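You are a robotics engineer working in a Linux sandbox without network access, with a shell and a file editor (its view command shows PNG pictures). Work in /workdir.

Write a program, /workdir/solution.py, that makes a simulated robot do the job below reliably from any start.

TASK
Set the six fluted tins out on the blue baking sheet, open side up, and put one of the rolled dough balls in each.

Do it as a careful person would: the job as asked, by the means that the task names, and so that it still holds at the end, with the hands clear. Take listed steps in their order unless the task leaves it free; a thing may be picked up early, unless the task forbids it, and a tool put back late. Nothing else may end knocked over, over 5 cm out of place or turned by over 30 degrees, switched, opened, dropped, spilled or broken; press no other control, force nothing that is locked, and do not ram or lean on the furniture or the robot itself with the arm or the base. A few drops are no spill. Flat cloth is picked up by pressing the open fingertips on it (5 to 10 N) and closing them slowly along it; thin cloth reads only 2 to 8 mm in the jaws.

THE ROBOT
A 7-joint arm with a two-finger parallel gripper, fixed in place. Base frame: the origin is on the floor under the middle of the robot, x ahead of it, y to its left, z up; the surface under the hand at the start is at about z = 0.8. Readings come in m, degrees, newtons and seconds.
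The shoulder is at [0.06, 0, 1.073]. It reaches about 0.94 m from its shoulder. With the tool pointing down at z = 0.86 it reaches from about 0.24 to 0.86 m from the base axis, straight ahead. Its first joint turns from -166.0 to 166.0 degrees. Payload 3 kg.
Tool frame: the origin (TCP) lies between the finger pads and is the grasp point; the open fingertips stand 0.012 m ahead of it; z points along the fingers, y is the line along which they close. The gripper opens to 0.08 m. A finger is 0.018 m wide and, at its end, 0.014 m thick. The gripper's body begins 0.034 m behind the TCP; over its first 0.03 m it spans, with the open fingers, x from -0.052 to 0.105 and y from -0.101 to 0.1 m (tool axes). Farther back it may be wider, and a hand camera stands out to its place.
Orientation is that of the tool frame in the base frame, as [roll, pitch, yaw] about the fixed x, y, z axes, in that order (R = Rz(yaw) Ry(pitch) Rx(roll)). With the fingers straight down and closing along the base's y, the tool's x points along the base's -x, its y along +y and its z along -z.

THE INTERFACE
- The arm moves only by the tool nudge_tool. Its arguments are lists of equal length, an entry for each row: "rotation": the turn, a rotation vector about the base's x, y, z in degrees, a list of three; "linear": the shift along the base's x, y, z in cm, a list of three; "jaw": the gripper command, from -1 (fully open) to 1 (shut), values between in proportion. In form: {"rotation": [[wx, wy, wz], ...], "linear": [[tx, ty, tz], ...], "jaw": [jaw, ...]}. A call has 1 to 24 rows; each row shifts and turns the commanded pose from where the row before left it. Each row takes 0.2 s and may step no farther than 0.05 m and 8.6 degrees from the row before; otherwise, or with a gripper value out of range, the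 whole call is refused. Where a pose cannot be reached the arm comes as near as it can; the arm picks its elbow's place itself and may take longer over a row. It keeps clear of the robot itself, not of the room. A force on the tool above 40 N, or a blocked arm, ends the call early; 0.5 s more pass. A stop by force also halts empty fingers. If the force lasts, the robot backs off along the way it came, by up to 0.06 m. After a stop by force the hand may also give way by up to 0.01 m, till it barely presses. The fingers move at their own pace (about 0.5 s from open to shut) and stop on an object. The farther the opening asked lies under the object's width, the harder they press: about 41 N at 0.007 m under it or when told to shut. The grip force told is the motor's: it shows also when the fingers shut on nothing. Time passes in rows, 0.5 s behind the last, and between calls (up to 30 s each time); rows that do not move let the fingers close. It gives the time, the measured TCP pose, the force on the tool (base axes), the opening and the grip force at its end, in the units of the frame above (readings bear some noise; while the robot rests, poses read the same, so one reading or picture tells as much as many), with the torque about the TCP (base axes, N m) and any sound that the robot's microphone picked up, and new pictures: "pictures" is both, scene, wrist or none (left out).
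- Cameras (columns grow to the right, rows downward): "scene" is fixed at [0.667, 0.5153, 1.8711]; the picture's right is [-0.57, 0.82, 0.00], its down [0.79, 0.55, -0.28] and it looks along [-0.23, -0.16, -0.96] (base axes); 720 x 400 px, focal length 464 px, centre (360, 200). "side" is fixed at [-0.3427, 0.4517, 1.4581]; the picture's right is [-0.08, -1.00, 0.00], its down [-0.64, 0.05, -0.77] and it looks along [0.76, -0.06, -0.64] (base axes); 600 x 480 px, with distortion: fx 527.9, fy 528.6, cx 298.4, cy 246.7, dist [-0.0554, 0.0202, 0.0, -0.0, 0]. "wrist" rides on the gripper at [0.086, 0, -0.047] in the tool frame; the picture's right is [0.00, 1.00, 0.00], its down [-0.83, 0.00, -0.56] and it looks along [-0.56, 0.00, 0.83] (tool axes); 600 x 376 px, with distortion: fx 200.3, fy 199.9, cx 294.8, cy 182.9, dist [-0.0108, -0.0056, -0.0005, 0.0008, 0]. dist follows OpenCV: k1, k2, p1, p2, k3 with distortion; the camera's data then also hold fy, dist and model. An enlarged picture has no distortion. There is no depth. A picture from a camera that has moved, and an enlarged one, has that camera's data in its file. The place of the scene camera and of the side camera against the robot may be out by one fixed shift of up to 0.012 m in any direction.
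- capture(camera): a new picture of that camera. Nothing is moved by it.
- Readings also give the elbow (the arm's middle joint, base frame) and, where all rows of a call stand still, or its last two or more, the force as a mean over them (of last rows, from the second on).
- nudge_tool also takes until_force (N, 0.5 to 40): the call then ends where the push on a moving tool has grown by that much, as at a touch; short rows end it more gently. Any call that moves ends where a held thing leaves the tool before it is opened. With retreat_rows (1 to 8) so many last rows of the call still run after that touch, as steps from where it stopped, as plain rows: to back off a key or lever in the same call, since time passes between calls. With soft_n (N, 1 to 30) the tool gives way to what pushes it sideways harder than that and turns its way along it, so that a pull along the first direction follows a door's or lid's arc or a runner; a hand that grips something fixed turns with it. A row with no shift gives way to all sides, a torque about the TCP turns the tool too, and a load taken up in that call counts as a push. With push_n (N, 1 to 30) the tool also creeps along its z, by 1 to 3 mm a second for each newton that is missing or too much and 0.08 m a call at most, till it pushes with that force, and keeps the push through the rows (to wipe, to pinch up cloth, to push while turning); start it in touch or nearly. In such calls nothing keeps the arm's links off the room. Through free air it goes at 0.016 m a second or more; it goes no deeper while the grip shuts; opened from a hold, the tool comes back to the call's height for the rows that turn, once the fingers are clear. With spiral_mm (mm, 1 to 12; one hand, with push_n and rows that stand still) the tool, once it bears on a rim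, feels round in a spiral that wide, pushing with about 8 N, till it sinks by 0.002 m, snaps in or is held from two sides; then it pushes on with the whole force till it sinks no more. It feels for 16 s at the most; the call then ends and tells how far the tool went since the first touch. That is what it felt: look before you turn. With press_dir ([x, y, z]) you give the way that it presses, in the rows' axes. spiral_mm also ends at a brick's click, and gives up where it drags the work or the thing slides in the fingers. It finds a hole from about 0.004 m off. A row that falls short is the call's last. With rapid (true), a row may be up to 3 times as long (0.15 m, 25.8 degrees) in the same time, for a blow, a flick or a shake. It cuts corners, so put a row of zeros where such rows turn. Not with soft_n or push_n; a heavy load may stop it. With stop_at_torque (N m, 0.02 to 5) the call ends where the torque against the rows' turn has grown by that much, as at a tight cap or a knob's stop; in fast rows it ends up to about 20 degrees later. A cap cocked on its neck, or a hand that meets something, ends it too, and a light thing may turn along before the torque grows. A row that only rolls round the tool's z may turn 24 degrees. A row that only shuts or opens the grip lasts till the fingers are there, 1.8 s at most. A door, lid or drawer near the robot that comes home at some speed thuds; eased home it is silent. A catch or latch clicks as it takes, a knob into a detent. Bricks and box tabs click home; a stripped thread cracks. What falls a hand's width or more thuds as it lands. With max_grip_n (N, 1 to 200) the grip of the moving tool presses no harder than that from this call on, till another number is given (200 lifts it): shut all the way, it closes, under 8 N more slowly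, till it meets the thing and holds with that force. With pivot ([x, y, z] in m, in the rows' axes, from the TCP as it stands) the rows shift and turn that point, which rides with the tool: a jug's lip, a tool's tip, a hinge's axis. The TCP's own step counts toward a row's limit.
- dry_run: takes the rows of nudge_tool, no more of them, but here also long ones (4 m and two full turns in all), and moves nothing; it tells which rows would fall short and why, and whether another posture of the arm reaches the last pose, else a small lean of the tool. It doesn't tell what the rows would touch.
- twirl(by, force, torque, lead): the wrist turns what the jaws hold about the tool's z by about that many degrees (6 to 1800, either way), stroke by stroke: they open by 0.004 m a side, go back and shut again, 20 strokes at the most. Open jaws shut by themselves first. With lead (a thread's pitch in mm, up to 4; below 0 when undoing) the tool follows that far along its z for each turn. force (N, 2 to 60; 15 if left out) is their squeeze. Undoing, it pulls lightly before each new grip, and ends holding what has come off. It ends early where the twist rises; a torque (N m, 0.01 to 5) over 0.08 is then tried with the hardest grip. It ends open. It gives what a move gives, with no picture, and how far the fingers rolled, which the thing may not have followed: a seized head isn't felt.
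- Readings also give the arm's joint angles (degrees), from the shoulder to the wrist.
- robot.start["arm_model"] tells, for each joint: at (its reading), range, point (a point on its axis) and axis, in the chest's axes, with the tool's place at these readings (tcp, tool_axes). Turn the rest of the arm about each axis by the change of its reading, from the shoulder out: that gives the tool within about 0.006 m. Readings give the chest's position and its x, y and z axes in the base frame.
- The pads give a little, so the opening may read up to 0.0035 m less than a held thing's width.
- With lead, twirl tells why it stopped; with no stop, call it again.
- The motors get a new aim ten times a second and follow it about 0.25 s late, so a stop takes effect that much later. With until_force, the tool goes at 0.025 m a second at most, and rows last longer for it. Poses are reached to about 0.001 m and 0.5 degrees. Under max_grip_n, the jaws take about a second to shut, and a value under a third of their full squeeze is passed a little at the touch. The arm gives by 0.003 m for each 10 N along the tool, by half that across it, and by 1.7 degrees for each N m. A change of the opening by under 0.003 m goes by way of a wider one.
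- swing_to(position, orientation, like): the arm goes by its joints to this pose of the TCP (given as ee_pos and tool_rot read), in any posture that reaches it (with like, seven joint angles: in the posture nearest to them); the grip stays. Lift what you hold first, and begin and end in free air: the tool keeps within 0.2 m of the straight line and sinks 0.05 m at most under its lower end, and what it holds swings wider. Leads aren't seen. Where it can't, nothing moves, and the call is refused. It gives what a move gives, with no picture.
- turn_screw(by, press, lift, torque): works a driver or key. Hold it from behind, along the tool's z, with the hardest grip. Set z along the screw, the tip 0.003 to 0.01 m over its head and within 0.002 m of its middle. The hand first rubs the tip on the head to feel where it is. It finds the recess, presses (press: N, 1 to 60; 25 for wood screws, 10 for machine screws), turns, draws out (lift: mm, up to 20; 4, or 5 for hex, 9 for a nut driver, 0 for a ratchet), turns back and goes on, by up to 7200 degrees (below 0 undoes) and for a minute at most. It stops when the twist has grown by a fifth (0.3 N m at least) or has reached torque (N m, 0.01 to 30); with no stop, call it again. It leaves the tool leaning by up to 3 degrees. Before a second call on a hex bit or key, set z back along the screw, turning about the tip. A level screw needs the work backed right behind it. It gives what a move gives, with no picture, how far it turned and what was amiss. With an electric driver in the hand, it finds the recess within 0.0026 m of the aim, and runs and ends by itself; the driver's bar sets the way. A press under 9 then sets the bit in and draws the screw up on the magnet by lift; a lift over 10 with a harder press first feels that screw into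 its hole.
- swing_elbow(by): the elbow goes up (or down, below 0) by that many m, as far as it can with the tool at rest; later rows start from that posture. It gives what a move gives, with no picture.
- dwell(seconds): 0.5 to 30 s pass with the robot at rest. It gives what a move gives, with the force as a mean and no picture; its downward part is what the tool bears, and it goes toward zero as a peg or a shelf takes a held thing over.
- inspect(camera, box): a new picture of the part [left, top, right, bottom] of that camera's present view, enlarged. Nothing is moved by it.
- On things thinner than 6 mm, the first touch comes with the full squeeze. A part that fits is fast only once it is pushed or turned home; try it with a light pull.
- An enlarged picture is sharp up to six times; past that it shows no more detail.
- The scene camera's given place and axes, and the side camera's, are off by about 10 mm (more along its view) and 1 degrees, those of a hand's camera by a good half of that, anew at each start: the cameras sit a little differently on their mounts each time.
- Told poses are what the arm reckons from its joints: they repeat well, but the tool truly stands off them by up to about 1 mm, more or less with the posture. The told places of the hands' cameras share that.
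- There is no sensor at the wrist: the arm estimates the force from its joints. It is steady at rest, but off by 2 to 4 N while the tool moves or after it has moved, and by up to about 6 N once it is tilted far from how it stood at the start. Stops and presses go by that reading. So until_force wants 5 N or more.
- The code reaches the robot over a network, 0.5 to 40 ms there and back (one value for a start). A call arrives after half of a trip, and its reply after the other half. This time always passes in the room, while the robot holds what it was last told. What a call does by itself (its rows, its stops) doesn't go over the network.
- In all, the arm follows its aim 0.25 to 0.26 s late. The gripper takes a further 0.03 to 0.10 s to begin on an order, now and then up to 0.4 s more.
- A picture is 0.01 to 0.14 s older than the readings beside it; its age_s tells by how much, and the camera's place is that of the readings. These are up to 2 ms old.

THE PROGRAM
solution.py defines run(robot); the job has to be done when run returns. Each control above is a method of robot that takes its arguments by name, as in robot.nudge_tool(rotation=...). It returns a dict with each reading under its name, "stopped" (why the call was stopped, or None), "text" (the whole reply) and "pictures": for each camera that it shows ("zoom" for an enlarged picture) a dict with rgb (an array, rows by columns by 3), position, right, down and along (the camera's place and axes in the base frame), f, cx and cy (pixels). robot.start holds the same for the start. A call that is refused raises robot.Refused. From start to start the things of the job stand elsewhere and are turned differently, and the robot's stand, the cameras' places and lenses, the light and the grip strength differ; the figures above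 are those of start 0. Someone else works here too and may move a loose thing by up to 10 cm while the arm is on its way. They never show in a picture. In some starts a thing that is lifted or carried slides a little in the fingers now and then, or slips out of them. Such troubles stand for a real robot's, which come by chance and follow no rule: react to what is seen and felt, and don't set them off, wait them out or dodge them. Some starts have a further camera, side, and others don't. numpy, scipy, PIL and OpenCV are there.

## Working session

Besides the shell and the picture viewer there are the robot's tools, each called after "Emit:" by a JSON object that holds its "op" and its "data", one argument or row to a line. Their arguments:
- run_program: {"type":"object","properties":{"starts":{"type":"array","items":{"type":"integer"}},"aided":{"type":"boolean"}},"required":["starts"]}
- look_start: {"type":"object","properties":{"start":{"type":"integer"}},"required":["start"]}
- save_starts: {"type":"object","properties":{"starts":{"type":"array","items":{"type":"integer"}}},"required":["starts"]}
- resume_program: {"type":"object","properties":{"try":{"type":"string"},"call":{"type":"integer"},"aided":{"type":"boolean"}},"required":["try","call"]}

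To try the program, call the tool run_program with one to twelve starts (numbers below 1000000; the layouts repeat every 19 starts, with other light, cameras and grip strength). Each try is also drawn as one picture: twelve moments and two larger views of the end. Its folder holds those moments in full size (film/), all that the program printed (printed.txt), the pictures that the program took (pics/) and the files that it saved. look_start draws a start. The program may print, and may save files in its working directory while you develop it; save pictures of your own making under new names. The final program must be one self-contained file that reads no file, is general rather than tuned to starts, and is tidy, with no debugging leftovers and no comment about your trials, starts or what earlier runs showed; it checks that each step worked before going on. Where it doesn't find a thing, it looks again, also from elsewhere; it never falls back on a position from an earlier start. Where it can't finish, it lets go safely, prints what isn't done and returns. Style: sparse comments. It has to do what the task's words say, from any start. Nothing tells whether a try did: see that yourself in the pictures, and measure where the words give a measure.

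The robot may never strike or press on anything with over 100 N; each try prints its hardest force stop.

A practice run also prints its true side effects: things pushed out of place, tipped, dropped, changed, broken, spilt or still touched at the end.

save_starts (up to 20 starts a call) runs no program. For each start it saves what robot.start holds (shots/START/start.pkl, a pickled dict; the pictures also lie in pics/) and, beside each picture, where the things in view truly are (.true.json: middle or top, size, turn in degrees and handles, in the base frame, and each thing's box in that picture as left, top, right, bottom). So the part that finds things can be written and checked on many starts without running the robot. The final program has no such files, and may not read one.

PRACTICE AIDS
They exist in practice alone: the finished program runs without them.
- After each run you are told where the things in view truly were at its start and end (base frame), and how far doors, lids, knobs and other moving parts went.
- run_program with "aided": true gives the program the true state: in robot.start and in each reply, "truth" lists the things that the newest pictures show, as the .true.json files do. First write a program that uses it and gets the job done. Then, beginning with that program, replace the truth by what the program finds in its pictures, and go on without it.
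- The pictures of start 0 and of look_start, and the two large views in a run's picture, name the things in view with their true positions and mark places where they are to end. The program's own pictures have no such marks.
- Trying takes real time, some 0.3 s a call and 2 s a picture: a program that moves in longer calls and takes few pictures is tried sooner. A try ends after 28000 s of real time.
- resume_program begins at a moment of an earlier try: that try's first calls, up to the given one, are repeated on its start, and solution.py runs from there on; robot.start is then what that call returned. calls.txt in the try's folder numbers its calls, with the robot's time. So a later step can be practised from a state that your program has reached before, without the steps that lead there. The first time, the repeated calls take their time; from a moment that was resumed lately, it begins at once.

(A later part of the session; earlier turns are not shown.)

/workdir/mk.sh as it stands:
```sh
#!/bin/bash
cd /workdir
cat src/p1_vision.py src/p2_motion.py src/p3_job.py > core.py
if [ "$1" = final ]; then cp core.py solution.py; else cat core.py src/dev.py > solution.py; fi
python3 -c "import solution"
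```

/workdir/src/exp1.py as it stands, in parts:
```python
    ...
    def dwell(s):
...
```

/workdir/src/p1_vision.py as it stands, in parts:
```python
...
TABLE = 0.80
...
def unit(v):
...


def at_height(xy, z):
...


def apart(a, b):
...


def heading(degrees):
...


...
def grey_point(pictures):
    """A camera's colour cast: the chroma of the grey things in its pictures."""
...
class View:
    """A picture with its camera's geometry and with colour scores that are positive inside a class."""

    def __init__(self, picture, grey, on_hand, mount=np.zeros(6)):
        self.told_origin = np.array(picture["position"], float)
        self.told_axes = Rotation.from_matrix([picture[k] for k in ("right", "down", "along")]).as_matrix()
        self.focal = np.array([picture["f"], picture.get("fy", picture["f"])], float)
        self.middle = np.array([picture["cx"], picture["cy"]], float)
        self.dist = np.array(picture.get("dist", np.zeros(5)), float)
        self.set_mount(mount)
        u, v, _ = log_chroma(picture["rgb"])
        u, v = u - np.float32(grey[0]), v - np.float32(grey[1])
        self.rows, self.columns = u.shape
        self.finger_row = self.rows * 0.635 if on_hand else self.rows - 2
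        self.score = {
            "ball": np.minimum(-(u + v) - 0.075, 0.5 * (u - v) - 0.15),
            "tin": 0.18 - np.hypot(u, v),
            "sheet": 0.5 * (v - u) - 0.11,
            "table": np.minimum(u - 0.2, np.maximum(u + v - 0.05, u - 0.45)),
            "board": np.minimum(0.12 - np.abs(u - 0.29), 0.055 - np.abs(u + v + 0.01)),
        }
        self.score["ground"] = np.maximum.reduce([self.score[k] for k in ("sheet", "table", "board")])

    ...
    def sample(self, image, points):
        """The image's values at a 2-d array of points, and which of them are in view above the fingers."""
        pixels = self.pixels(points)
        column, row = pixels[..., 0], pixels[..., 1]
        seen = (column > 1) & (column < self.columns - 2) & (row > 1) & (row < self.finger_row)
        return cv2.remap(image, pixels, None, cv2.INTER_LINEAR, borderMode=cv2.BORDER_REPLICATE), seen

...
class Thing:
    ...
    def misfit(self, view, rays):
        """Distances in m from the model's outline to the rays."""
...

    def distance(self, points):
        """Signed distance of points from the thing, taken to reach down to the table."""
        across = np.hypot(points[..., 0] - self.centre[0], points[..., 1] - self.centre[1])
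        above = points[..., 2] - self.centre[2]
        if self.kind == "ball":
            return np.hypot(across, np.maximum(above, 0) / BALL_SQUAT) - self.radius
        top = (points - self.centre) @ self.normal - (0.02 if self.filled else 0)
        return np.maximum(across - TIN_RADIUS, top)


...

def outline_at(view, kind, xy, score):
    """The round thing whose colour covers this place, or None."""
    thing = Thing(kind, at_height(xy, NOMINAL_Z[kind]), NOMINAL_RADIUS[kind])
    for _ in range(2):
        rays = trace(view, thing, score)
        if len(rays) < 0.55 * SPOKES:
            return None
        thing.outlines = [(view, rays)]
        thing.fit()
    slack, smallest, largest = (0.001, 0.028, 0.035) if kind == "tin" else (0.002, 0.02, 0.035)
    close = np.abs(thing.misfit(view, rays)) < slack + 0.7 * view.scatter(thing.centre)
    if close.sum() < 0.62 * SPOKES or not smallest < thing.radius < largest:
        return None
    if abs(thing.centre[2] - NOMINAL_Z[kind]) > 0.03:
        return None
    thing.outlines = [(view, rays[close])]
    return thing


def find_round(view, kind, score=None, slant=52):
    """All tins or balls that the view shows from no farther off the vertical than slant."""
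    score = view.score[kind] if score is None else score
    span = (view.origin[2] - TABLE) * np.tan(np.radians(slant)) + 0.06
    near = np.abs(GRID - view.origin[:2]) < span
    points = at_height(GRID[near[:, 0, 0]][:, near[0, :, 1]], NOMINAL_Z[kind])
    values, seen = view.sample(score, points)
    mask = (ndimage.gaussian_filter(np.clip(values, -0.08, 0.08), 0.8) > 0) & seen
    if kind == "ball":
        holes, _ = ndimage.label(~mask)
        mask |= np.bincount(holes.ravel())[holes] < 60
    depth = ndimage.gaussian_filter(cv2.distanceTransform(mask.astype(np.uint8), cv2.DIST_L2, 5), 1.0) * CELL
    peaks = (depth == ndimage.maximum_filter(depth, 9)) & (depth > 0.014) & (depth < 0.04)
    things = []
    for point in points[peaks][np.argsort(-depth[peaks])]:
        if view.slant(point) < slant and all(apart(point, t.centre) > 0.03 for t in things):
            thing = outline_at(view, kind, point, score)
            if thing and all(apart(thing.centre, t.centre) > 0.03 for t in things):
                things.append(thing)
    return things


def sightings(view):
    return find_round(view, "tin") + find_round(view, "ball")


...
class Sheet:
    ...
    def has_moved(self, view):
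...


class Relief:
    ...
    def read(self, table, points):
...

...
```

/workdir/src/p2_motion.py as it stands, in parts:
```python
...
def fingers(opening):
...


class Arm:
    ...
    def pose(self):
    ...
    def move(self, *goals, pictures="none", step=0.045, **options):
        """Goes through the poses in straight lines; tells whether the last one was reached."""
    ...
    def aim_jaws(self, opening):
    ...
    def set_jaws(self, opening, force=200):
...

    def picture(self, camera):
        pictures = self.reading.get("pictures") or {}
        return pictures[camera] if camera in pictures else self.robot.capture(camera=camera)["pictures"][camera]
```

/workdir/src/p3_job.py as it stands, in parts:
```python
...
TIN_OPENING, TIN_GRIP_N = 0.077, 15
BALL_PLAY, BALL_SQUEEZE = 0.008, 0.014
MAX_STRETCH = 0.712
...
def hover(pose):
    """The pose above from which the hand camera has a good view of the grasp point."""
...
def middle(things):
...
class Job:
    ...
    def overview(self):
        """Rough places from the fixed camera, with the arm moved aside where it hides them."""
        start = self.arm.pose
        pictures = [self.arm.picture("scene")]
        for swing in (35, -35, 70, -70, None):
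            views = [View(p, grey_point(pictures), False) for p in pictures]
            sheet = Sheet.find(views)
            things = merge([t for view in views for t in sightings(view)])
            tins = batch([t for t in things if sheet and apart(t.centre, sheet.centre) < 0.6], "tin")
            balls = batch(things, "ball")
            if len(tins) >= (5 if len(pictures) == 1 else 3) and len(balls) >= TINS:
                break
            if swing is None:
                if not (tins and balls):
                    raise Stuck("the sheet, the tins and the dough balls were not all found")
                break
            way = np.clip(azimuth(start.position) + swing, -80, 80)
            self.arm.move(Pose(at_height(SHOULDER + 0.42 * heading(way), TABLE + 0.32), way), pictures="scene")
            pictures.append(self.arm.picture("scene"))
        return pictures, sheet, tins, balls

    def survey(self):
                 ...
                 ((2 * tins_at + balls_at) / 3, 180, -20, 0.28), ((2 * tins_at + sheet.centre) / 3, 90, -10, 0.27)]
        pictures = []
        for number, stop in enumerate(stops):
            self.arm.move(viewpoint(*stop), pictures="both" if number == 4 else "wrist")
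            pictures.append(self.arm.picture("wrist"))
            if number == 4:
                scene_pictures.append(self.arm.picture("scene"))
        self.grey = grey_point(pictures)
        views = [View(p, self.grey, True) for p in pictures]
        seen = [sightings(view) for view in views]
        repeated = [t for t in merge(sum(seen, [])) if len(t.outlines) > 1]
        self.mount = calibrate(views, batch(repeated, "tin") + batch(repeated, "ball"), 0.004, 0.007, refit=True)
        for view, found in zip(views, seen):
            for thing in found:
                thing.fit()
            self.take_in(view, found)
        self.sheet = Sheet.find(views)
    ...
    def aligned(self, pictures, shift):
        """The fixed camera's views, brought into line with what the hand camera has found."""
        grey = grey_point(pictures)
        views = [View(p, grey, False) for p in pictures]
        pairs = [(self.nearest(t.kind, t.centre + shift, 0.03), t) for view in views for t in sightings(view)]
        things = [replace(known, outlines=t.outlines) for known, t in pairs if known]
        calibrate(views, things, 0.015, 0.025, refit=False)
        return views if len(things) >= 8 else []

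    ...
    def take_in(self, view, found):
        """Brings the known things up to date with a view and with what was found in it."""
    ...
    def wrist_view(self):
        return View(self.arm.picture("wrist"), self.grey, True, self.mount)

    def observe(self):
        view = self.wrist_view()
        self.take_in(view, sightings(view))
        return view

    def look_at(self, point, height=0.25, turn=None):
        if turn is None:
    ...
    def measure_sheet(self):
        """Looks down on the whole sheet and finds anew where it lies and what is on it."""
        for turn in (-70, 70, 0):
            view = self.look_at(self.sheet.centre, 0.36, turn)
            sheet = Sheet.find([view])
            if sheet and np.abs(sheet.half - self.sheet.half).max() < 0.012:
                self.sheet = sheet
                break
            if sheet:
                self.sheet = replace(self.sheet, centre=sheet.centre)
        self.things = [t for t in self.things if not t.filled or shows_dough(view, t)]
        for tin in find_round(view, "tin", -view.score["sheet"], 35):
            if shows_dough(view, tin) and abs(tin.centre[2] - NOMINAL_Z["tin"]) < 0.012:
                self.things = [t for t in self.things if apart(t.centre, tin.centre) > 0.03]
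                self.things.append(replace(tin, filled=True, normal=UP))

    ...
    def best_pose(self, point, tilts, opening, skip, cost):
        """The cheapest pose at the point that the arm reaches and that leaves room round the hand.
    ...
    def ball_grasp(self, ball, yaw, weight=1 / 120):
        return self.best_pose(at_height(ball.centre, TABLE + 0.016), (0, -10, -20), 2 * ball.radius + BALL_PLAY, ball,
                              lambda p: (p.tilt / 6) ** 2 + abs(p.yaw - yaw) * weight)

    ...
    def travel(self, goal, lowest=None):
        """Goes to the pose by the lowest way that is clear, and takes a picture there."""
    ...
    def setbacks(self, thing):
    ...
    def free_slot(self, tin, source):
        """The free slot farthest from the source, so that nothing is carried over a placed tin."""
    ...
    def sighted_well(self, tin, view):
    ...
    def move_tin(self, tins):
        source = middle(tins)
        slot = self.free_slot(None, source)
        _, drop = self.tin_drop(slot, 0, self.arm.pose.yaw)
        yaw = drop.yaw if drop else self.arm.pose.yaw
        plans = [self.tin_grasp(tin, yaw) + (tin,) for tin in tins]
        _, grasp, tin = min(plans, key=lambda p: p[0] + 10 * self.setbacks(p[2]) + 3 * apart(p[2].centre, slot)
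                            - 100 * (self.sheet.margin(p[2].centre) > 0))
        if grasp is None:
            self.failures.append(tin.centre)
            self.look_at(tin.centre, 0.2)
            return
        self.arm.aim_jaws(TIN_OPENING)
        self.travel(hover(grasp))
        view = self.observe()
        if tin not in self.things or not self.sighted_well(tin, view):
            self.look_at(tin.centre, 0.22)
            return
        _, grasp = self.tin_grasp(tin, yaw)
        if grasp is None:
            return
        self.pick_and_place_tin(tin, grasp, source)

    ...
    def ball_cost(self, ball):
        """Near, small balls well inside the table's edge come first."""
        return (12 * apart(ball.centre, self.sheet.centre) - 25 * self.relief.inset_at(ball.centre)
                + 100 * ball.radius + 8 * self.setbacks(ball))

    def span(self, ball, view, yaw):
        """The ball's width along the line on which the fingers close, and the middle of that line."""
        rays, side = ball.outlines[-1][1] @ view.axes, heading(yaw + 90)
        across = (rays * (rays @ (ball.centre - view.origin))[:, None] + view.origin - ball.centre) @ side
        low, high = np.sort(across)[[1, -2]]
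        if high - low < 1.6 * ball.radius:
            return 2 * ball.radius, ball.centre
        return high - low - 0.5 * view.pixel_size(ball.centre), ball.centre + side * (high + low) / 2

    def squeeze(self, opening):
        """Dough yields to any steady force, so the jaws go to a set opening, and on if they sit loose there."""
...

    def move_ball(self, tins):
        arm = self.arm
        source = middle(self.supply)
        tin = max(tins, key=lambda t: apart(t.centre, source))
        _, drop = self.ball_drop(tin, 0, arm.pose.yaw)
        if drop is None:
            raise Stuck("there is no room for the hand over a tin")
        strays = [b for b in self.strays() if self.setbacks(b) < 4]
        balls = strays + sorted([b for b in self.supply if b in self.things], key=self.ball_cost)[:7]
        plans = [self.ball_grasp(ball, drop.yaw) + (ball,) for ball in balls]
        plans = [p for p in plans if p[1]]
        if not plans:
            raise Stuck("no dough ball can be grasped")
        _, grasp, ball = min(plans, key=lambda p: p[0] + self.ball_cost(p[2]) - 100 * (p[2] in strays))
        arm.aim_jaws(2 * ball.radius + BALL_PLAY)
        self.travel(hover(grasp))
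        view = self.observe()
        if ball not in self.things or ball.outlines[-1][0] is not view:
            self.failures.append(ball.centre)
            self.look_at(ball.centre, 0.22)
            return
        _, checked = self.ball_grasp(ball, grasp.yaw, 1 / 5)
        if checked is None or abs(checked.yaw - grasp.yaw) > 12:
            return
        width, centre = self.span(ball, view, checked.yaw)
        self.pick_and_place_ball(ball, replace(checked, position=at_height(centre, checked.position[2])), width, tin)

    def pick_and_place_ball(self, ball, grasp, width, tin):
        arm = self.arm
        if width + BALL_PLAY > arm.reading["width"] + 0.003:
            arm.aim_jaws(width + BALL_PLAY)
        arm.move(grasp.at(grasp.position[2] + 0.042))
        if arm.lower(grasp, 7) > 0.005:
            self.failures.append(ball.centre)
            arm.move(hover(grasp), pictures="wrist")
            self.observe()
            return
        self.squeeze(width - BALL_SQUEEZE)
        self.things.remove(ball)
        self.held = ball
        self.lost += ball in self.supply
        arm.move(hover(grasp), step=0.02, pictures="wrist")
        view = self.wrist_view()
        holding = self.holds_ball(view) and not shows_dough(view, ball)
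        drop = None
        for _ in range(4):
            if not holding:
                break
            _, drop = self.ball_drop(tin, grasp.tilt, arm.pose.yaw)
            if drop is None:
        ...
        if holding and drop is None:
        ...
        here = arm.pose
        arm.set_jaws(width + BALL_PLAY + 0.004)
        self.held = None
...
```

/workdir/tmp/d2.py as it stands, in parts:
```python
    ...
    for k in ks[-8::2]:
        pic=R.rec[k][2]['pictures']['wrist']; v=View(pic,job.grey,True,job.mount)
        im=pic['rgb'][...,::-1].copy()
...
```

View /workdir/tmp/a.png

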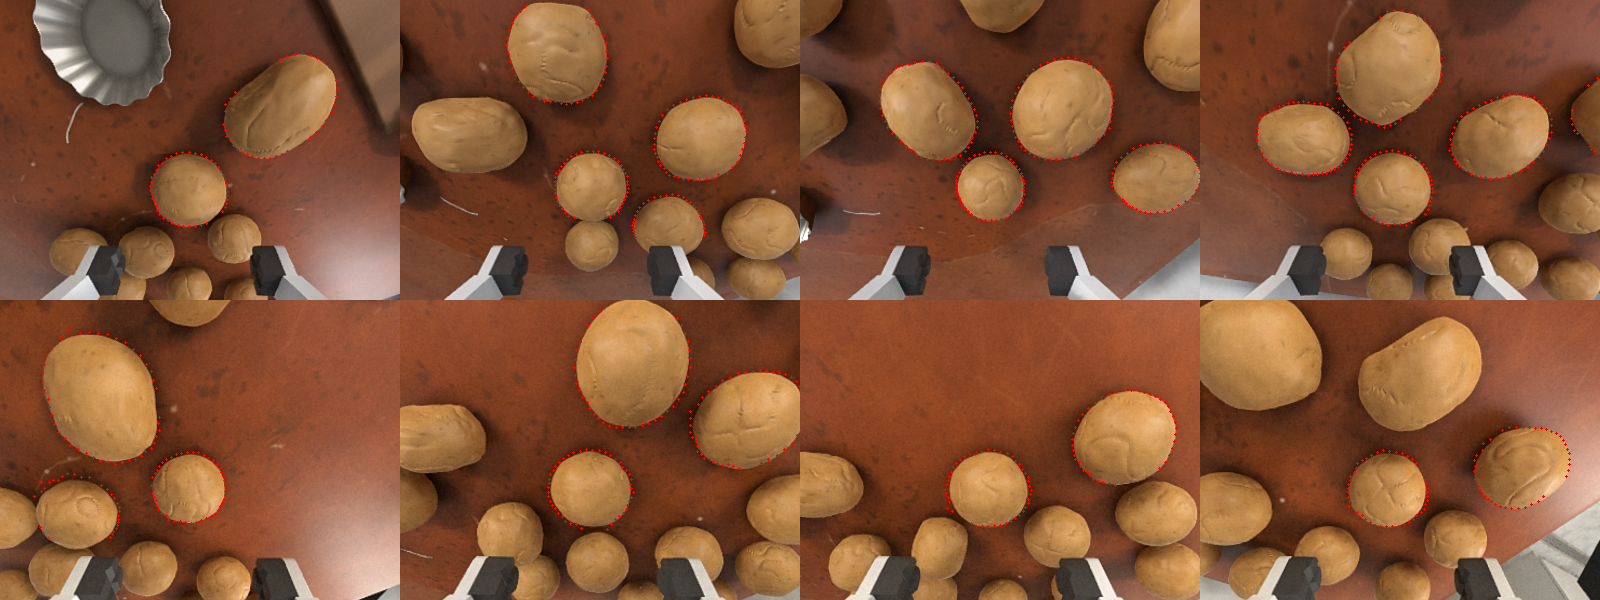

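```bash
cd /workdir && python3 - <<'E'
import re
def sub(path, pairs):
    s=open(path).read()
    for a,b in pairs:
        assert s.count(a)==1,(s.count(a),a)
        s=s.replace(a,b)
    open(path,'w').write(s)
sub('src/p1_vision.py',[
('''    """A picture with its camera's geometry and with colour scores that are positive inside a class."""

    def __init__(self, picture, grey, on_hand, mount=np.zeros(6)):''',
'''    """A picture with its camera's geometry and with colour scores that are positive inside a class.

    For the hand camera, gap is the free opening between the fingers, which hide the picture's lower part.
    """

    def __init__(self, picture, grey, gap=None, mount=np.zeros(6)):'''),
('''        self.finger_row = self.rows * 0.635 if on_hand else self.rows - 2
''','''        self.finger_row = self.rows if gap is None else self.rows * 0.62
        self.half_gap = 0 if gap is None else self.focal[0] * (gap / 2 - 0.008) / 0.102
'''),
('''which of them are in view above the fingers."""''','''which of them are in view."""'''),
('''        seen = (column > 1) & (column < self.columns - 2) & (row > 1) & (row < self.finger_row)
''','''        seen = (column > 1) & (column < self.columns - 2) & (row > 1) & (row < self.rows - 2)
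        seen &= (row < self.finger_row) | (np.abs(column - self.middle[0]) < self.half_gap)
'''),
('''    def distance(self, points):''','''    def width(self, yaw):
        """A ball's width along the line on which the fingers close at this yaw."""
        view, rays = self.outlines[-1]
        ways, offset = rays @ view.axes, self.centre - view.origin
        edge = ways * (ways @ offset)[:, None] - offset
        facing = np.abs(unit(edge[:, :2]) @ heading(yaw + 90)[:2]) > 0.85
        return 2 * (self.radius + (self.misfit(view, rays)[facing].mean() if facing.any() else 0))

    def distance(self, points):'''),
('''def outline_at(view, kind, xy, score):
    """The round thing whose colour covers this place, or None."""''','''def outline_at(view, kind, xy, score, slack):
    """The thing, round to within the slack, whose colour covers this place, or None."""'''),
('''    slack, smallest, largest = (0.001, 0.028, 0.035) if kind == "tin" else (0.002, 0.02, 0.035)
''','''    smallest, largest = (0.028, 0.035) if kind == "tin" else (0.019, 0.034)
'''),
('''def find_round(view, kind, score=None, slant=52):''','''def find_round(view, kind, slack, score=None, slant=52):'''),
('''outline_at(view, kind, point, score)''','''outline_at(view, kind, point, score, slack)'''),
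('''def sightings(view):
    return find_round(view, "tin") + find_round(view, "ball")''','''def sightings(view, dented=False):
    return find_round(view, "tin", 0.001) + find_round(view, "ball", 0.008 if dented else 0.002)'''),
('''(depth > 0.014) & (depth < 0.04)''','''(depth > 0.012) & (depth < 0.04)'''),
])
s=open('src/p3_job.py').read()
a=s.index('    def span(self'); b=s.index('    def move_ball(self')
s=s[:a]+s[b:]
open('src/p3_job.py','w').write(s)
sub('src/p3_job.py',[
('''BALL_PLAY, BALL_SQUEEZE = 0.008, 0.014''','''BALL_PLAY, BALL_GRIP_N = 0.008, 1'''),
('''View(p, grey_point(pictures), False)''','''View(p, grey_point(pictures))'''),
('''View(p, self.grey, True) for p''','''View(p, self.grey, 0) for p'''),
('''View(p, grey, False)''','''View(p, grey)'''),
('''        return View(self.arm.picture("wrist"), self.grey, True, self.mount)''',
 '''        return View(self.arm.picture("wrist"), self.grey, 0 if self.held else self.arm.reading["width"], self.mount)'''),
('''        self.take_in(view, sightings(view))
        return view''','''        self.take_in(view, sightings(view, dented=self.lost > 0))
        return view'''),
('''find_round(view, "tin", -view.score["sheet"], 35)''','''find_round(view, "tin", 0.001, -view.score["sheet"], 35)'''),
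('''        return self.best_pose(at_height(ball.centre, TABLE + 0.016), (0, -10, -20), 2 * ball.radius + BALL_PLAY, ball,
                              lambda p: (p.tilt / 6) ** 2 + abs(p.yaw - yaw) * weight)''',
'''        """A ball that is dented from an earlier grip is taken across its length, which rounds it again."""
        dented = ball not in self.supply
        return self.best_pose(at_height(ball.centre, TABLE + 0.016), (0, -10, -20), self.ball_opening(ball), ball,
                              lambda p: (p.tilt / 6) ** 2 + abs(p.yaw - yaw) * weight
                              + dented * (ball.radius - ball.width(p.yaw) / 2) / 0.002)

    @staticmethod
    def ball_opening(ball):
        return min(max(ball.width(yaw) for yaw in range(0, 180, 30)) + BALL_PLAY, 0.08)'''),
# tins
('''        if tin not in self.things or not self.sighted_well(tin, view):
            self.look_at(tin.centre, 0.22)
            return
''','''        if tin not in self.things or not self.sighted_well(tin, view) and self.setbacks(tin) < 2:
            self.failures.append(tin.centre)
            self.look_at(tin.centre, 0.22)
            return
'''),
('''            view = self.wrist_view()
            if self.sheet.has_moved(view):
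                self.measure_sheet()
            elif arrived:
                break''','''            if self.sheet.has_moved(self.observe()):
                self.measure_sheet()
            elif arrived and apart(self.free_slot(None, source), slot) < 0.01:
                break'''),
# balls
('''        arm.aim_jaws(2 * ball.radius + BALL_PLAY)
        self.travel(hover(grasp))
        view = self.observe()
        if ball not in self.things or ball.outlines[-1][0] is not view:
''','''        arm.aim_jaws(0.08)
        self.travel(hover(grasp))
        view = self.observe()
        if ball not in self.things or ball.outlines[-1][0] is not view and self.setbacks(ball) < 2:
'''),
('''        if checked is None or abs(checked.yaw - grasp.yaw) > 12:
            return
        width, centre = self.span(ball, view, checked.yaw)
        self.pick_and_place_ball(ball, replace(checked, position=at_height(centre, checked.position[2])), width, tin)

    def pick_and_place_ball(self, ball, grasp, width, tin):
        arm = self.arm
        if width + BALL_PLAY > arm.reading["width"] + 0.003:
            arm.aim_jaws(width + BALL_PLAY)
''','''        if checked is None:
            self.failures.append(ball.centre)
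        else:
            self.pick_and_place_ball(ball, checked, tin)

    def pick_and_place_ball(self, ball, grasp, tin):
        arm = self.arm
        if abs(grasp.yaw - arm.pose.yaw) > 12 or apart(grasp.position, arm.pose.position) > 0.015:
            self.travel(hover(grasp))
        opening = self.ball_opening(ball)
        arm.aim_jaws(opening)
'''),
('''        self.squeeze(width - BALL_SQUEEZE)
''','''        arm.set_jaws(0, BALL_GRIP_N)
        arm.wait(0.7)
'''),
('''        arm.move(hover(grasp), step=0.02, pictures="wrist")
        view = self.wrist_view()
''','''        if not arm.move(hover(grasp), step=0.02, pictures="wrist"):
            arm.move(hover(grasp), step=0.02, pictures="wrist")
        view = self.wrist_view()
'''),
('''        arm.set_jaws(width + BALL_PLAY + 0.004)''','''        arm.set_jaws(opening + 0.004)'''),
('''- 25 * self.relief.inset_at''','''- 35 * self.relief.inset_at'''),
])
sub('src/p2_motion.py',[
('''    def picture(self, camera):''','''    def wait(self, seconds):
        self.reading = self.robot.dwell(seconds=seconds)

    def picture(self, camera):'''),
])
E
./mk.sh; sed -i 's/View(pic,job.grey,True,job.mount)/View(pic,job.grey,R.rec[k][2]["width"],job.mount)/; s/find_round(v,.ball.)/find_round(v,"ball",0.008)/' tmp/d2.py; python3 tmp/d2.py
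```

```text
(no output)
```

View /workdir/tmp/a.png

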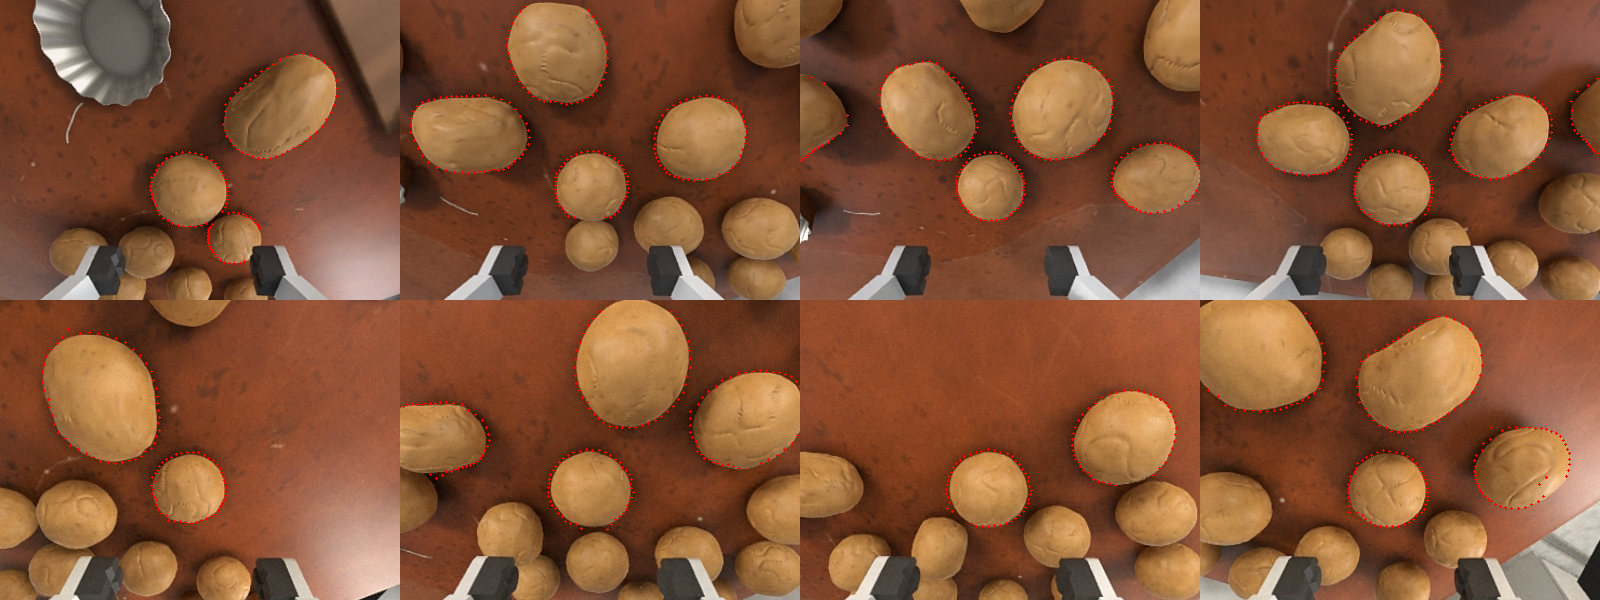

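Emit:
{"op": "run_program", "data": {
  "starts": [58,59,60,61,62,63,64,65,67,71,72,75]
}}

```text
start 58: the program ran to its end; ended at 277 s after 137 calls; force stops 0; side effects: none; picture: runs/012_start58/film.png
truly, at the start (base frame, m): blue baking sheet middle [0.636, 0.085, 0.804], turned -45.0 degrees; fluted tin middle [0.415, 0.296, 0.812], turned -87.0 degrees; fluted tin middle [0.573, 0.276, 0.82], turned -74.0 degrees; fluted tin middle [0.519, 0.394, 0.82], turned 68.0 degrees; fluted tin middle [0.612, 0.362, 0.82], turned -46.0 degrees; fluted tin middle [0.61, 0.49, 0.82], turned -46.0 degrees; fluted tin middle [0.675, 0.423, 0.82], turned -46.0 degrees; dough ball middle [0.284, 0.588, 0.818]; dough ball middle [0.287, 0.521, 0.819]; dough ball middle [0.364, 0.481, 0.82]; dough ball middle [0.423, 0.43, 0.82]; dough ball middle [0.175, 0.64, 0.819]; dough ball middle [0.219, 0.56, 0.82]; dough ball middle [0.307, 0.439, 0.817]; dough ball middle [0.103, 0.635, 0.819]; dough ball middle [0.141, 0.557, 0.82]
truly, at the end (base frame, m): blue baking sheet middle [0.636, 0.085, 0.804], turned -45.0 degrees; fluted tin middle [0.675, 0.191, 0.816], turned -84.0 degrees; fluted tin middle [0.601, -0.022, 0.816], turned -119.0 degrees; fluted tin middle [0.67, 0.051, 0.816], turned 67.0 degrees; fluted tin middle [0.532, 0.048, 0.816], turned -48.0 degrees; fluted tin middle [0.603, 0.118, 0.816], turned -45.0 degrees; fluted tin middle [0.741, 0.123, 0.816], turned -66.0 degrees; dough ball middle [0.602, 0.119, 0.828]; dough ball middle [0.531, 0.047, 0.829]; dough ball middle [0.601, -0.022, 0.832]; dough ball middle [0.741, 0.123, 0.831]; dough ball middle [0.175, 0.64, 0.819]; dough ball middle [0.219, 0.56, 0.82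]; dough ball middle [0.67, 0.051, 0.826]; dough ball middle [0.103, 0.635, 0.819]; dough ball middle [0.141, 0.557, 0.82]
calls 137 tin 6/6 ball 6/6 looks 1 real 620s

start 59: the program ran to its end; ended at 280 s after 153 calls; force stops 0; side effects: none; picture: runs/012_start59/film.png
truly, at the start (base frame, m): blue baking sheet middle [0.091, -0.699, 0.804], turned -137.0 degrees; fluted tin middle [0.361, -0.525, 0.82], turned -136.0 degrees; fluted tin middle [0.238, -0.653, 0.816], turned 136.0 degrees; fluted tin middle [0.302, -0.584, 0.82], turned 50.0 degrees; fluted tin middle [0.225, -0.502, 0.812], turned 132.0 degrees; fluted tin middle [0.492, -0.647, 0.82], turned -69.0 degrees; fluted tin middle [0.414, -0.717, 0.82], turned -136.0 degrees; dough ball middle [0.588, -0.354, 0.818]; dough ball middle [0.521, -0.358, 0.819]; dough ball middle [0.481, -0.434, 0.82]; dough ball middle [0.43, -0.493, 0.82]; dough ball middle [0.64, -0.246, 0.819]; dough ball middle [0.56, -0.29, 0.82]; dough ball middle [0.439, -0.378, 0.817]; dough ball middle [0.635, -0.174, 0.819]; dough ball middle [0.557, -0.212, 0.82]
truly, at the end (base frame, m): blue baking sheet middle [0.091, -0.699, 0.804], turned -137.0 degrees; fluted tin middle [0.057, -0.733, 0.816], turned -137.0 degrees; fluted tin middle [0.203, -0.736, 0.816], turned -3.0 degrees; fluted tin middle [-0.013, -0.658, 0.816], turned 52.0 degrees; fluted tin middle [0.225, -0.502, 0.812], turned 132.0 degrees; fluted tin middle [0.058, -0.592, 0.816], turned -68.0 degrees; fluted tin middle [0.127, -0.805, 0.816], turned -152.0 degrees; dough ball middle [0.588, -0.354, 0.818]; dough ball middle [0.202, -0.736, 0.829]; dough ball middle [-0.013, -0.658, 0.832]; dough ball middle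 [0.127, -0.805, 0.831]; dough ball middle [0.64, -0.246, 0.819]; dough ball middle [0.56, -0.29, 0.82]; dough ball middle [0.057, -0.734, 0.827]; dough ball middle [0.635, -0.174, 0.819]; dough ball middle [0.557, -0.212, 0.82]
Not finished: 5 of 6 tins are on the sheet, 5 with a ball.
calls 153 tin 5/10 ball 5/5 looks 36 real 654s

start 60: the program ran to its end; ended at 277 s after 137 calls; force stops 0; side effects: none; picture: runs/012_start60/film.png
truly, at the start (base frame, m): blue baking sheet middle [0.601, 0.191, 0.804], turned -45.0 degrees; fluted tin middle [0.423, 0.61, 0.812], turned -33.0 degrees; fluted tin middle [0.43, 0.415, 0.82], turned 111.0 degrees; fluted tin middle [0.488, 0.509, 0.82], turned -45.0 degrees; fluted tin middle [0.554, 0.443, 0.82], turned -45.0 degrees; fluted tin middle [0.503, 0.348, 0.82], turned 176.0 degrees; fluted tin middle [0.648, 0.533, 0.818], turned -173.0 degrees; dough ball middle [0.248, 0.694, 0.818]; dough ball middle [0.252, 0.627, 0.819]; dough ball middle [0.328, 0.587, 0.82]; dough ball middle [0.387, 0.536, 0.82]; dough ball middle [0.14, 0.747, 0.819]; dough ball middle [0.184, 0.666, 0.82]; dough ball middle [0.272, 0.545, 0.817]; dough ball middle [0.068, 0.741, 0.819]; dough ball middle [0.105, 0.663, 0.82]
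truly, at the end (base frame, m): blue baking sheet middle [0.601, 0.191, 0.804], turned -45.0 degrees; fluted tin middle [0.705, 0.229, 0.816], turned -89.0 degrees; fluted tin middle [0.494, 0.154, 0.816], turned 142.0 degrees; fluted tin middle [0.561, 0.086, 0.816], turned -46.0 degrees; fluted tin middle [0.634, 0.157, 0.816], turned -62.0 degrees; fluted tin middle [0.566, 0.225, 0.816], turned -64.0 degrees; fluted tin middle [0.635, 0.301, 0.816], turned 115.0 degrees; dough ball middle [0.566, 0.226, 0.828]; dough ball middle [0.494, 0.153, 0.828]; dough ball middle [0.561, 0.086, 0.831]; dough ball middle [0.705, 0.229, 0.832]; dough ball middle [0.14, 0.747, 0.819]; dough ball middle [0.184, 0.666, 0.82]; dough ball middle [0.634, 0.156, 0.826]; dough ball middle [0.068, 0.741, 0.819]; dough ball middle [0.105, 0.663, 0.82]
calls 137 tin 6/6 ball 6/6 looks 1 real 641s

start 61: the program ran to its end; ended at 277 s after 138 calls; force stops 0; side effects: none; picture: runs/012_start61/film.png
truly, at the start (base frame, m): blue baking sheet middle [0.72, 0.18, 0.804], turned -44.0 degrees; fluted tin middle [0.565, 0.468, 0.82], turned -48.0 degrees; fluted tin middle [0.508, 0.367, 0.812], turned -50.0 degrees; fluted tin middle [0.63, 0.527, 0.82], turned -48.0 degrees; fluted tin middle [0.693, 0.458, 0.82], turned -48.0 degrees; fluted tin middle [0.681, 0.608, 0.82], turned 50.0 degrees; fluted tin middle [0.758, 0.517, 0.82], turned -48.0 degrees; dough ball middle [0.39, 0.694, 0.818]; dough ball middle [0.393, 0.627, 0.819]; dough ball middle [0.469, 0.587, 0.82]; dough ball middle [0.529, 0.536, 0.82]; dough ball middle [0.281, 0.747, 0.819]; dough ball middle [0.325, 0.666, 0.82]; dough ball middle [0.413, 0.545, 0.817]; dough ball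 middle [0.209, 0.741, 0.819]; dough ball middle [0.247, 0.663, 0.82]
truly, at the end (base frame, m): blue baking sheet middle [0.72, 0.18, 0.804], turned -44.0 degrees; fluted tin middle [0.686, 0.075, 0.816], turned -74.0 degrees; fluted tin middle [0.826, 0.221, 0.816], turned 17.0 degrees; fluted tin middle [0.614, 0.143, 0.816], turned -46.0 degrees; fluted tin middle [0.756, 0.148, 0.816], turned -72.0 degrees; fluted tin middle [0.686, 0.215, 0.816], turned -32.0 degrees; fluted tin middle [0.756, 0.287, 0.816], turned -147.0 degrees; dough ball middle [0.685, 0.216, 0.83]; dough ball middle [0.756, 0.287, 0.829]; dough ball middle [0.826, 0.221, 0.832]; dough ball middle [0.686, 0.075, 0.831]; dough ball middle [0.281, 0.747, 0.819]; dough ball middle [0.325, 0.666, 0.82]; dough ball middle [0.757, 0.148, 0.826]; dough ball middle [0.209, 0.741, 0.819]; dough ball middle [0.247, 0.663, 0.82]
calls 138 tin 6/6 ball 6/6 looks 1 real 622s

start 62: the program ran to its end; ended at 278 s after 136 calls; force stops 0; side effects: none; picture: runs/012_start62/film.png
truly, at the start (base frame, m): blue baking sheet middle [0.561, 0.167, 0.804], turned -45.0 degrees; fluted tin middle [0.39, 0.412, 0.82], turned -45.0 degrees; fluted tin middle [0.502, 0.311, 0.816], turned -63.0 degrees; fluted tin middle [0.301, 0.374, 0.812], turned -160.0 degrees; fluted tin middle [0.519, 0.408, 0.82], turned -45.0 degrees; fluted tin middle [0.493, 0.592, 0.817], turned -159.0 degrees; fluted tin middle [0.455, 0.489, 0.82], turned -26.0 degrees; dough ball middle [0.213, 0.659, 0.818]; dough ball middle [0.216, 0.592, 0.819]; dough ball middle [0.293, 0.552, 0.82]; dough ball middle [0.352, 0.501, 0.82]; dough ball middle [0.104, 0.711, 0.819]; dough ball middle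 [0.148, 0.631, 0.82]; dough ball middle [0.236, 0.51, 0.817]; dough ball middle [0.032, 0.705, 0.819]; dough ball middle [0.07, 0.628, 0.82]
truly, at the end (base frame, m): blue baking sheet middle [0.562, 0.167, 0.804], turned -45.0 degrees; fluted tin middle [0.595, 0.133, 0.816], turned -48.0 degrees; fluted tin middle [0.596, 0.279, 0.816], turned -55.0 degrees; fluted tin middle [0.527, 0.202, 0.816], turned -63.0 degrees; fluted tin middle [0.522, 0.06, 0.816], turned -45.0 degrees; fluted tin middle [0.456, 0.127, 0.816], turned -153.0 degrees; fluted tin middle [0.668, 0.207, 0.816], turned -29.0 degrees; dough ball middle [0.595, 0.279, 0.828]; dough ball middle [0.456, 0.127, 0.83]; dough ball middle [0.668, 0.207, 0.832]; dough ball middle [0.522, 0.06, 0.831]; dough ball middle [0.104, 0.711, 0.819]; dough ball middle [0.148, 0.631, 0.82]; dough ball middle [0.595, 0.132, 0.826]; dough ball middle [0.032, 0.705, 0.819]; dough ball middle [0.07, 0.628, 0.82]
calls 136 tin 6/6 ball 6/6 looks 1 real 677s

start 63: the program ran to its end; ended at 283 s after 151 calls; force stops 0; side effects: none; picture: runs/012_start63/film.png
truly, at the start (base frame, m): blue baking sheet middle [0.46, -0.39, 0.804], turned -90.0 degrees; fluted tin middle [0.544, -0.079, 0.82], turned 166.0 degrees; fluted tin middle [0.43, -0.111, 0.812], turned 124.0 degrees; fluted tin middle [0.503, -0.234, 0.817], turned 137.0 degrees; fluted tin middle [0.679, 0.026, 0.812], turned 6.0 degrees; fluted tin middle [0.693, -0.085, 0.82], turned -90.0 degrees; fluted tin middle [0.693, -0.179, 0.82], turned -90.0 degrees; dough ball middle [0.566, 0.215, 0.818]; dough ball middle [0.522, 0.165, 0.819]; dough ball middle [0.547, 0.083, 0.82]; dough ball middle [0.553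, 0.005, 0.82]; dough ball middle [0.527, 0.329, 0.819]; dough ball middle [0.501, 0.241, 0.82]; dough ball middle [0.478, 0.093, 0.817]; dough ball middle [0.472, 0.376, 0.819]; dough ball middle [0.443, 0.294, 0.82]
truly, at the end (base frame, m): blue baking sheet middle [0.46, -0.39, 0.804], turned -90.0 degrees; fluted tin middle [0.36, -0.437, 0.816], turned 164.0 degrees; fluted tin middle [0.46, -0.344, 0.816], turned -170.0 degrees; fluted tin middle [0.36, -0.342, 0.816], turned 146.0 degrees; fluted tin middle [0.679, 0.026, 0.812], turned 6.0 degrees; fluted tin middle [0.562, -0.438, 0.816], turned -140.0 degrees; fluted tin middle [0.461, -0.439, 0.816], turned -92.0 degrees; dough ball middle [0.359, -0.342, 0.828]; dough ball middle [0.46, -0.344, 0.829]; dough ball middle [0.359, -0.437, 0.832]; dough ball middle [0.562, -0.439, 0.832]; dough ball middle [0.527, 0.329, 0.819]; dough ball middle [0.501, 0.241, 0.82]; dough ball middle [0.461, -0.439, 0.827]; dough ball middle [0.472, 0.376, 0.819]; dough ball middle [0.443, 0.294, 0.82]
Not finished: 5 of 6 tins are on the sheet, 5 with a ball.
calls 151 tin 5/10 ball 5/5 looks 35 real 660s

start 64: the program ran to its end; ended at 323 s after 195 calls; force stops 0; side effects: none; picture: runs/012_start64/film.png
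truly, at the start (base frame, m): blue baking sheet middle [0.666, 0.126, 0.804], turned -43.0 degrees; fluted tin middle [0.323, 0.324, 0.812], turned 121.0 degrees; fluted tin middle [0.593, 0.26, 0.816], turned -71.0 degrees; fluted tin middle [0.588, 0.464, 0.82], turned -13.0 degrees; fluted tin middle [0.622, 0.375, 0.82], turned -46.0 degrees; fluted tin middle [0.537, 0.353, 0.82], turned 135.0 degrees; fluted tin middle [0.685, 0.435, 0.82], turned -46.0 degrees; dough ball middle [0.319, 0.623, 0.818]; dough ball middle [0.323, 0.557, 0.819]; dough ball middle [0.399, 0.516, 0.82]; dough ball middle [0.458, 0.465, 0.82]; dough ball middle [0.211, 0.676, 0.819]; dough ball middle [0.255, 0.595, 0.82]; dough ball middle [0.343, 0.474, 0.817]; dough ball middle [0.139, 0.67, 0.819]; dough ball middle [0.176, 0.592, 0.82]
truly, at the end (base frame, m): blue baking sheet middle [0.666, 0.126, 0.804], turned -43.0 degrees; fluted tin middle [0.561, 0.085, 0.816], turned 149.0 degrees; fluted tin middle [0.629, 0.162, 0.816], turned -44.0 degrees; fluted tin middle [0.702, 0.094, 0.816], turned -11.0 degrees; fluted tin middle [0.774, 0.168, 0.816], turned -130.0 degrees; fluted tin middle [0.633, 0.02, 0.816], turned 135.0 degrees; fluted tin middle [0.685, 0.435, 0.82], turned -46.0 degrees; dough ball middle [0.319, 0.623, 0.818]; dough ball middle [0.323, 0.557, 0.819]; dough ball middle [0.399, 0.516, 0.82]; dough ball middle [0.633, 0.02, 0.831]; dough ball middle [0.211, 0.676, 0.819]; dough ball middle [0.255, 0.595, 0.82]; dough ball middle [0.561, 0.085, 0.827]; dough ball middle [0.139, 0.67, 0.819]; dough ball middle [0.176, 0.592, 0.82]
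Not finished: 5 of 6 tins are on the sheet, 5 with a ball.
calls 195 tin 10/10 ball 8/13 looks 27 real 745s

start 65: the program ran to its end; ended at 271 s after 137 calls; force stops 0; side effects: none; picture: runs/012_start65/film.png
truly, at the start (base frame, m): blue baking sheet middle [0.707, 0.156, 0.804], turned -45.0 degrees; fluted tin middle [0.546, 0.414, 0.82], turned -37.0 degrees; fluted tin middle [0.41, 0.391, 0.812], turned -50.0 degrees; fluted tin middle [0.607, 0.333, 0.82], turned -145.0 degrees; fluted tin middle [0.654, 0.422, 0.82], turned -46.0 degrees; fluted tin middle [0.606, 0.548, 0.82], turned 114.0 degrees; fluted tin middle [0.717, 0.483, 0.82], turned -46.0 degrees; dough ball middle [0.354, 0.659, 0.818]; dough ball middle [0.358, 0.592, 0.819]; dough ball middle [0.434, 0.552, 0.82]; dough ball middle [0.493, 0.501, 0.82]; dough ball middle [0.246, 0.711, 0.819]; dough ball middle [0.29, 0.631, 0.82]; dough ball middle [0.378, 0.51, 0.817]; dough ball middle [0.174, 0.705, 0.819]; dough ball middle [0.211, 0.628, 0.82]
truly, at the end (base frame, m): blue baking sheet middle [0.707, 0.156, 0.804], turned -45.0 degrees; fluted tin middle [0.67, 0.051, 0.816], turned -38.0 degrees; fluted tin middle [0.673, 0.19, 0.816], turned -86.0 degrees; fluted tin middle [0.602, 0.119, 0.816], turned -169.0 degrees; fluted tin middle [0.742, 0.122, 0.816], turned -77.0 degrees; fluted tin middle [0.811, 0.193, 0.816], turned 89.0 degrees; fluted tin middle [0.746, 0.262, 0.816], turned -56.0 degrees; dough ball middle [0.672, 0.19, 0.828]; dough ball middle [0.602, 0.118, 0.829]; dough ball middle [0.67, 0.051, 0.832]; dough ball middle [0.811, 0.193, 0.831]; dough ball middle [0.246, 0.711, 0.819]; dough ball middle [0.29, 0.631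, 0.82]; dough ball middle [0.743, 0.121, 0.826]; dough ball middle [0.174, 0.705, 0.819]; dough ball middle [0.211, 0.628, 0.82]
calls 137 tin 6/6 ball 6/6 looks 1 real 618s

start 67: the program ran to its end; ended at 280 s after 145 calls; force stops 0; side effects: none; picture: runs/012_start67/film.png
truly, at the start (base frame, m): blue baking sheet middle [0.714, 0.172, 0.804], turned -43.0 degrees; fluted tin middle [0.532, 0.412, 0.82], turned -45.0 degrees; fluted tin middle [0.653, 0.313, 0.817], turned -40.0 degrees; fluted tin middle [0.594, 0.474, 0.82], turned -45.0 degrees; fluted tin middle [0.473, 0.343, 0.812], turned -67.0 degrees; fluted tin middle [0.646, 0.575, 0.82], turned 22.0 degrees; fluted tin middle [0.704, 0.445, 0.82], turned 179.0 degrees; dough ball middle [0.355, 0.658, 0.818]; dough ball middle [0.358, 0.592, 0.819]; dough ball middle [0.434, 0.551, 0.82]; dough ball middle [0.493, 0.5, 0.82]; dough ball middle [0.246, 0.711, 0.819]; dough ball middle [0.29, 0.63, 0.82]; dough ball middle [0.378, 0.51, 0.817]; dough ball middle [0.174, 0.705, 0.819]; dough ball middle [0.212, 0.628, 0.82]
truly, at the end (base frame, m): blue baking sheet middle [0.714, 0.172, 0.804], turned -43.0 degrees; fluted tin middle [0.609, 0.13, 0.816], turned -37.0 degrees; fluted tin middle [0.749, 0.14, 0.816], turned -58.0 degrees; fluted tin middle [0.82, 0.215, 0.816], turned -45.0 degrees; fluted tin middle [0.748, 0.278, 0.816], turned 25.0 degrees; fluted tin middle [0.678, 0.203, 0.816], turned 69.0 degrees; fluted tin middle [0.68, 0.064, 0.816], turned 179.0 degrees; dough ball middle [0.678, 0.203, 0.828]; dough ball middle [0.609, 0.13, 0.829]; dough ball middle [0.68, 0.063, 0.834]; dough ball middle [0.821, 0.215, 0.832]; dough ball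 middle [0.246, 0.711, 0.819]; dough ball middle [0.29, 0.63, 0.82]; dough ball middle [0.749, 0.14, 0.827]; dough ball middle [0.174, 0.705, 0.819]; dough ball middle [0.212, 0.628, 0.82]
calls 145 tin 7/7 ball 6/6 looks 1 real 633s

start 71: the program ran to its end; ended at 283 s after 154 calls; force stops 0; side effects: none; picture: runs/012_start71/film.png
truly, at the start (base frame, m): blue baking sheet middle [0.701, 0.163, 0.804], turned -47.0 degrees; fluted tin middle [0.527, 0.431, 0.82], turned -49.0 degrees; fluted tin middle [0.589, 0.36, 0.82], turned -49.0 degrees; fluted tin middle [0.704, 0.365, 0.812], turned -43.0 degrees; fluted tin middle [0.5, 0.29, 0.812], turned -57.0 degrees; fluted tin middle [0.66, 0.547, 0.82], turned -49.0 degrees; fluted tin middle [0.634, 0.446, 0.82], turned -111.0 degrees; dough ball middle [0.355, 0.658, 0.818]; dough ball middle [0.358, 0.592, 0.819]; dough ball middle [0.434, 0.551, 0.82]; dough ball middle [0.493, 0.5, 0.82]; dough ball middle [0.246, 0.711, 0.819]; dough ball middle [0.29, 0.63, 0.82]; dough ball middle [0.378, 0.51, 0.817]; dough ball middle [0.174, 0.705, 0.819]; dough ball middle [0.212, 0.628, 0.82]
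truly, at the end (base frame, m): blue baking sheet middle [0.701, 0.164, 0.804], turned -47.0 degrees; fluted tin middle [0.735, 0.13, 0.816], turned -51.0 degrees; fluted tin middle [0.66, 0.059, 0.816], turned -43.0 degrees; fluted tin middle [0.742, 0.269, 0.816], turned -25.0 degrees; fluted tin middle [0.5, 0.29, 0.812], turned -57.0 degrees; fluted tin middle [0.808, 0.201, 0.816], turned -122.0 degrees; fluted tin middle [0.595, 0.13, 0.816], turned -114.0 degrees; dough ball middle [0.355, 0.658, 0.818]; dough ball middle [0.595, 0.13, 0.829]; dough ball middle [0.66, 0.059, 0.833]; dough ball middle [0.808, 0.201, 0.832]; dough ball middle [0.246, 0.711, 0.819]; dough ball middle [0.29, 0.63, 0.82]; dough ball middle [0.735, 0.129, 0.827]; dough ball middle [0.174, 0.705, 0.819]; dough ball middle [0.212, 0.628, 0.82]
Not finished: 5 of 6 tins are on the sheet, 5 with a ball.
calls 154 tin 6/11 ball 5/5 looks 34 real 668s

start 72: the program ran to its end; ended at 281 s after 144 calls; force stops 0; side effects: none; picture: runs/012_start72/film.png
truly, at the start (base frame, m): blue baking sheet middle [0.543, 0.076, 0.804], turned -44.0 degrees; fluted tin middle [0.219, 0.274, 0.812], turned 37.0 degrees; fluted tin middle [0.453, 0.244, 0.82], turned -133.0 degrees; fluted tin middle [0.409, 0.517, 0.812], turned 170.0 degrees; fluted tin middle [0.519, 0.337, 0.82], turned -45.0 degrees; fluted tin middle [0.524, 0.494, 0.82], turned 43.0 degrees; fluted tin middle [0.595, 0.417, 0.82], turned 95.0 degrees; dough ball middle [0.213, 0.588, 0.818]; dough ball middle [0.217, 0.521, 0.819]; dough ball middle [0.293, 0.481, 0.82]; dough ball middle [0.352, 0.43, 0.82]; dough ball middle [0.104, 0.64, 0.819]; dough ball middle [0.149, 0.56, 0.82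]; dough ball middle [0.236, 0.439, 0.817]; dough ball middle [0.032, 0.635, 0.819]; dough ball middle [0.07, 0.557, 0.82]
truly, at the end (base frame, m): blue baking sheet middle [0.543, 0.076, 0.804], turned -44.0 degrees; fluted tin middle [0.649, 0.115, 0.816], turned 38.0 degrees; fluted tin middle [0.578, 0.184, 0.816], turned -136.0 degrees; fluted tin middle [0.435, 0.036, 0.816], turned 160.0 degrees; fluted tin middle [0.506, -0.032, 0.816], turned -49.0 degrees; fluted tin middle [0.576, 0.043, 0.816], turned 41.0 degrees; fluted tin middle [0.507, 0.111, 0.816], turned 150.0 degrees; dough ball middle [0.506, 0.111, 0.827]; dough ball middle [0.435, 0.036, 0.83]; dough ball middle [0.649, 0.115, 0.832]; dough ball middle [0.506, -0.032, 0.832]; dough ball middle [0.104, 0.64, 0.819]; dough ball middle [0.149, 0.56, 0.82]; dough ball middle [0.577, 0.043, 0.826]; dough ball middle [0.032, 0.635, 0.819]; dough ball middle [0.07, 0.557, 0.82]
calls 144 tin 7/7 ball 6/6 looks 1 real 631s

start 75: the program ran to its end; ended at 275 s after 137 calls; force stops 0; side effects: none; picture: runs/012_start75/film.png
truly, at the start (base frame, m): blue baking sheet middle [0.62, 0.08, 0.804], turned -44.0 degrees; fluted tin middle [0.417, 0.331, 0.818], turned -160.0 degrees; fluted tin middle [0.519, 0.285, 0.82], turned -47.0 degrees; fluted tin middle [0.482, 0.474, 0.812], turned -116.0 degrees; fluted tin middle [0.583, 0.346, 0.82], turned -47.0 degrees; fluted tin middle [0.584, 0.525, 0.82], turned 71.0 degrees; fluted tin middle [0.64, 0.428, 0.82], turned 142.0 degrees; dough ball middle [0.284, 0.588, 0.818]; dough ball middle [0.287, 0.521, 0.819]; dough ball middle [0.364, 0.481, 0.82]; dough ball middle [0.423, 0.43, 0.82]; dough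 ball middle [0.175, 0.64, 0.819]; dough ball middle [0.219, 0.56, 0.82]; dough ball middle [0.307, 0.439, 0.817]; dough ball middle [0.103, 0.635, 0.819]; dough ball middle [0.141, 0.557, 0.82]
truly, at the end (base frame, m): blue baking sheet middle [0.62, 0.08, 0.804], turned -44.0 degrees; fluted tin middle [0.589, 0.112, 0.816], turned 171.0 degrees; fluted tin middle [0.655, 0.048, 0.816], turned -29.0 degrees; fluted tin middle [0.656, 0.188, 0.816], turned -116.0 degrees; fluted tin middle [0.585, -0.026, 0.816], turned -73.0 degrees; fluted tin middle [0.721, 0.12, 0.816], turned 61.0 degrees; fluted tin middle [0.515, 0.041, 0.816], turned 140.0 degrees; dough ball middle [0.656, 0.188, 0.827]; dough ball middle [0.515, 0.04, 0.829]; dough ball middle [0.721, 0.12, 0.832]; dough ball middle [0.585, -0.026, 0.831]; dough ball middle [0.175, 0.64, 0.819]; dough ball middle [0.219, 0.56, 0.82]; dough ball middle [0.655, 0.048, 0.827]; dough ball middle [0.103, 0.635, 0.819]; dough ball middle [0.141, 0.557, 0.82]
calls 137 tin 6/6 ball 6/6 looks 1 real 613s
```

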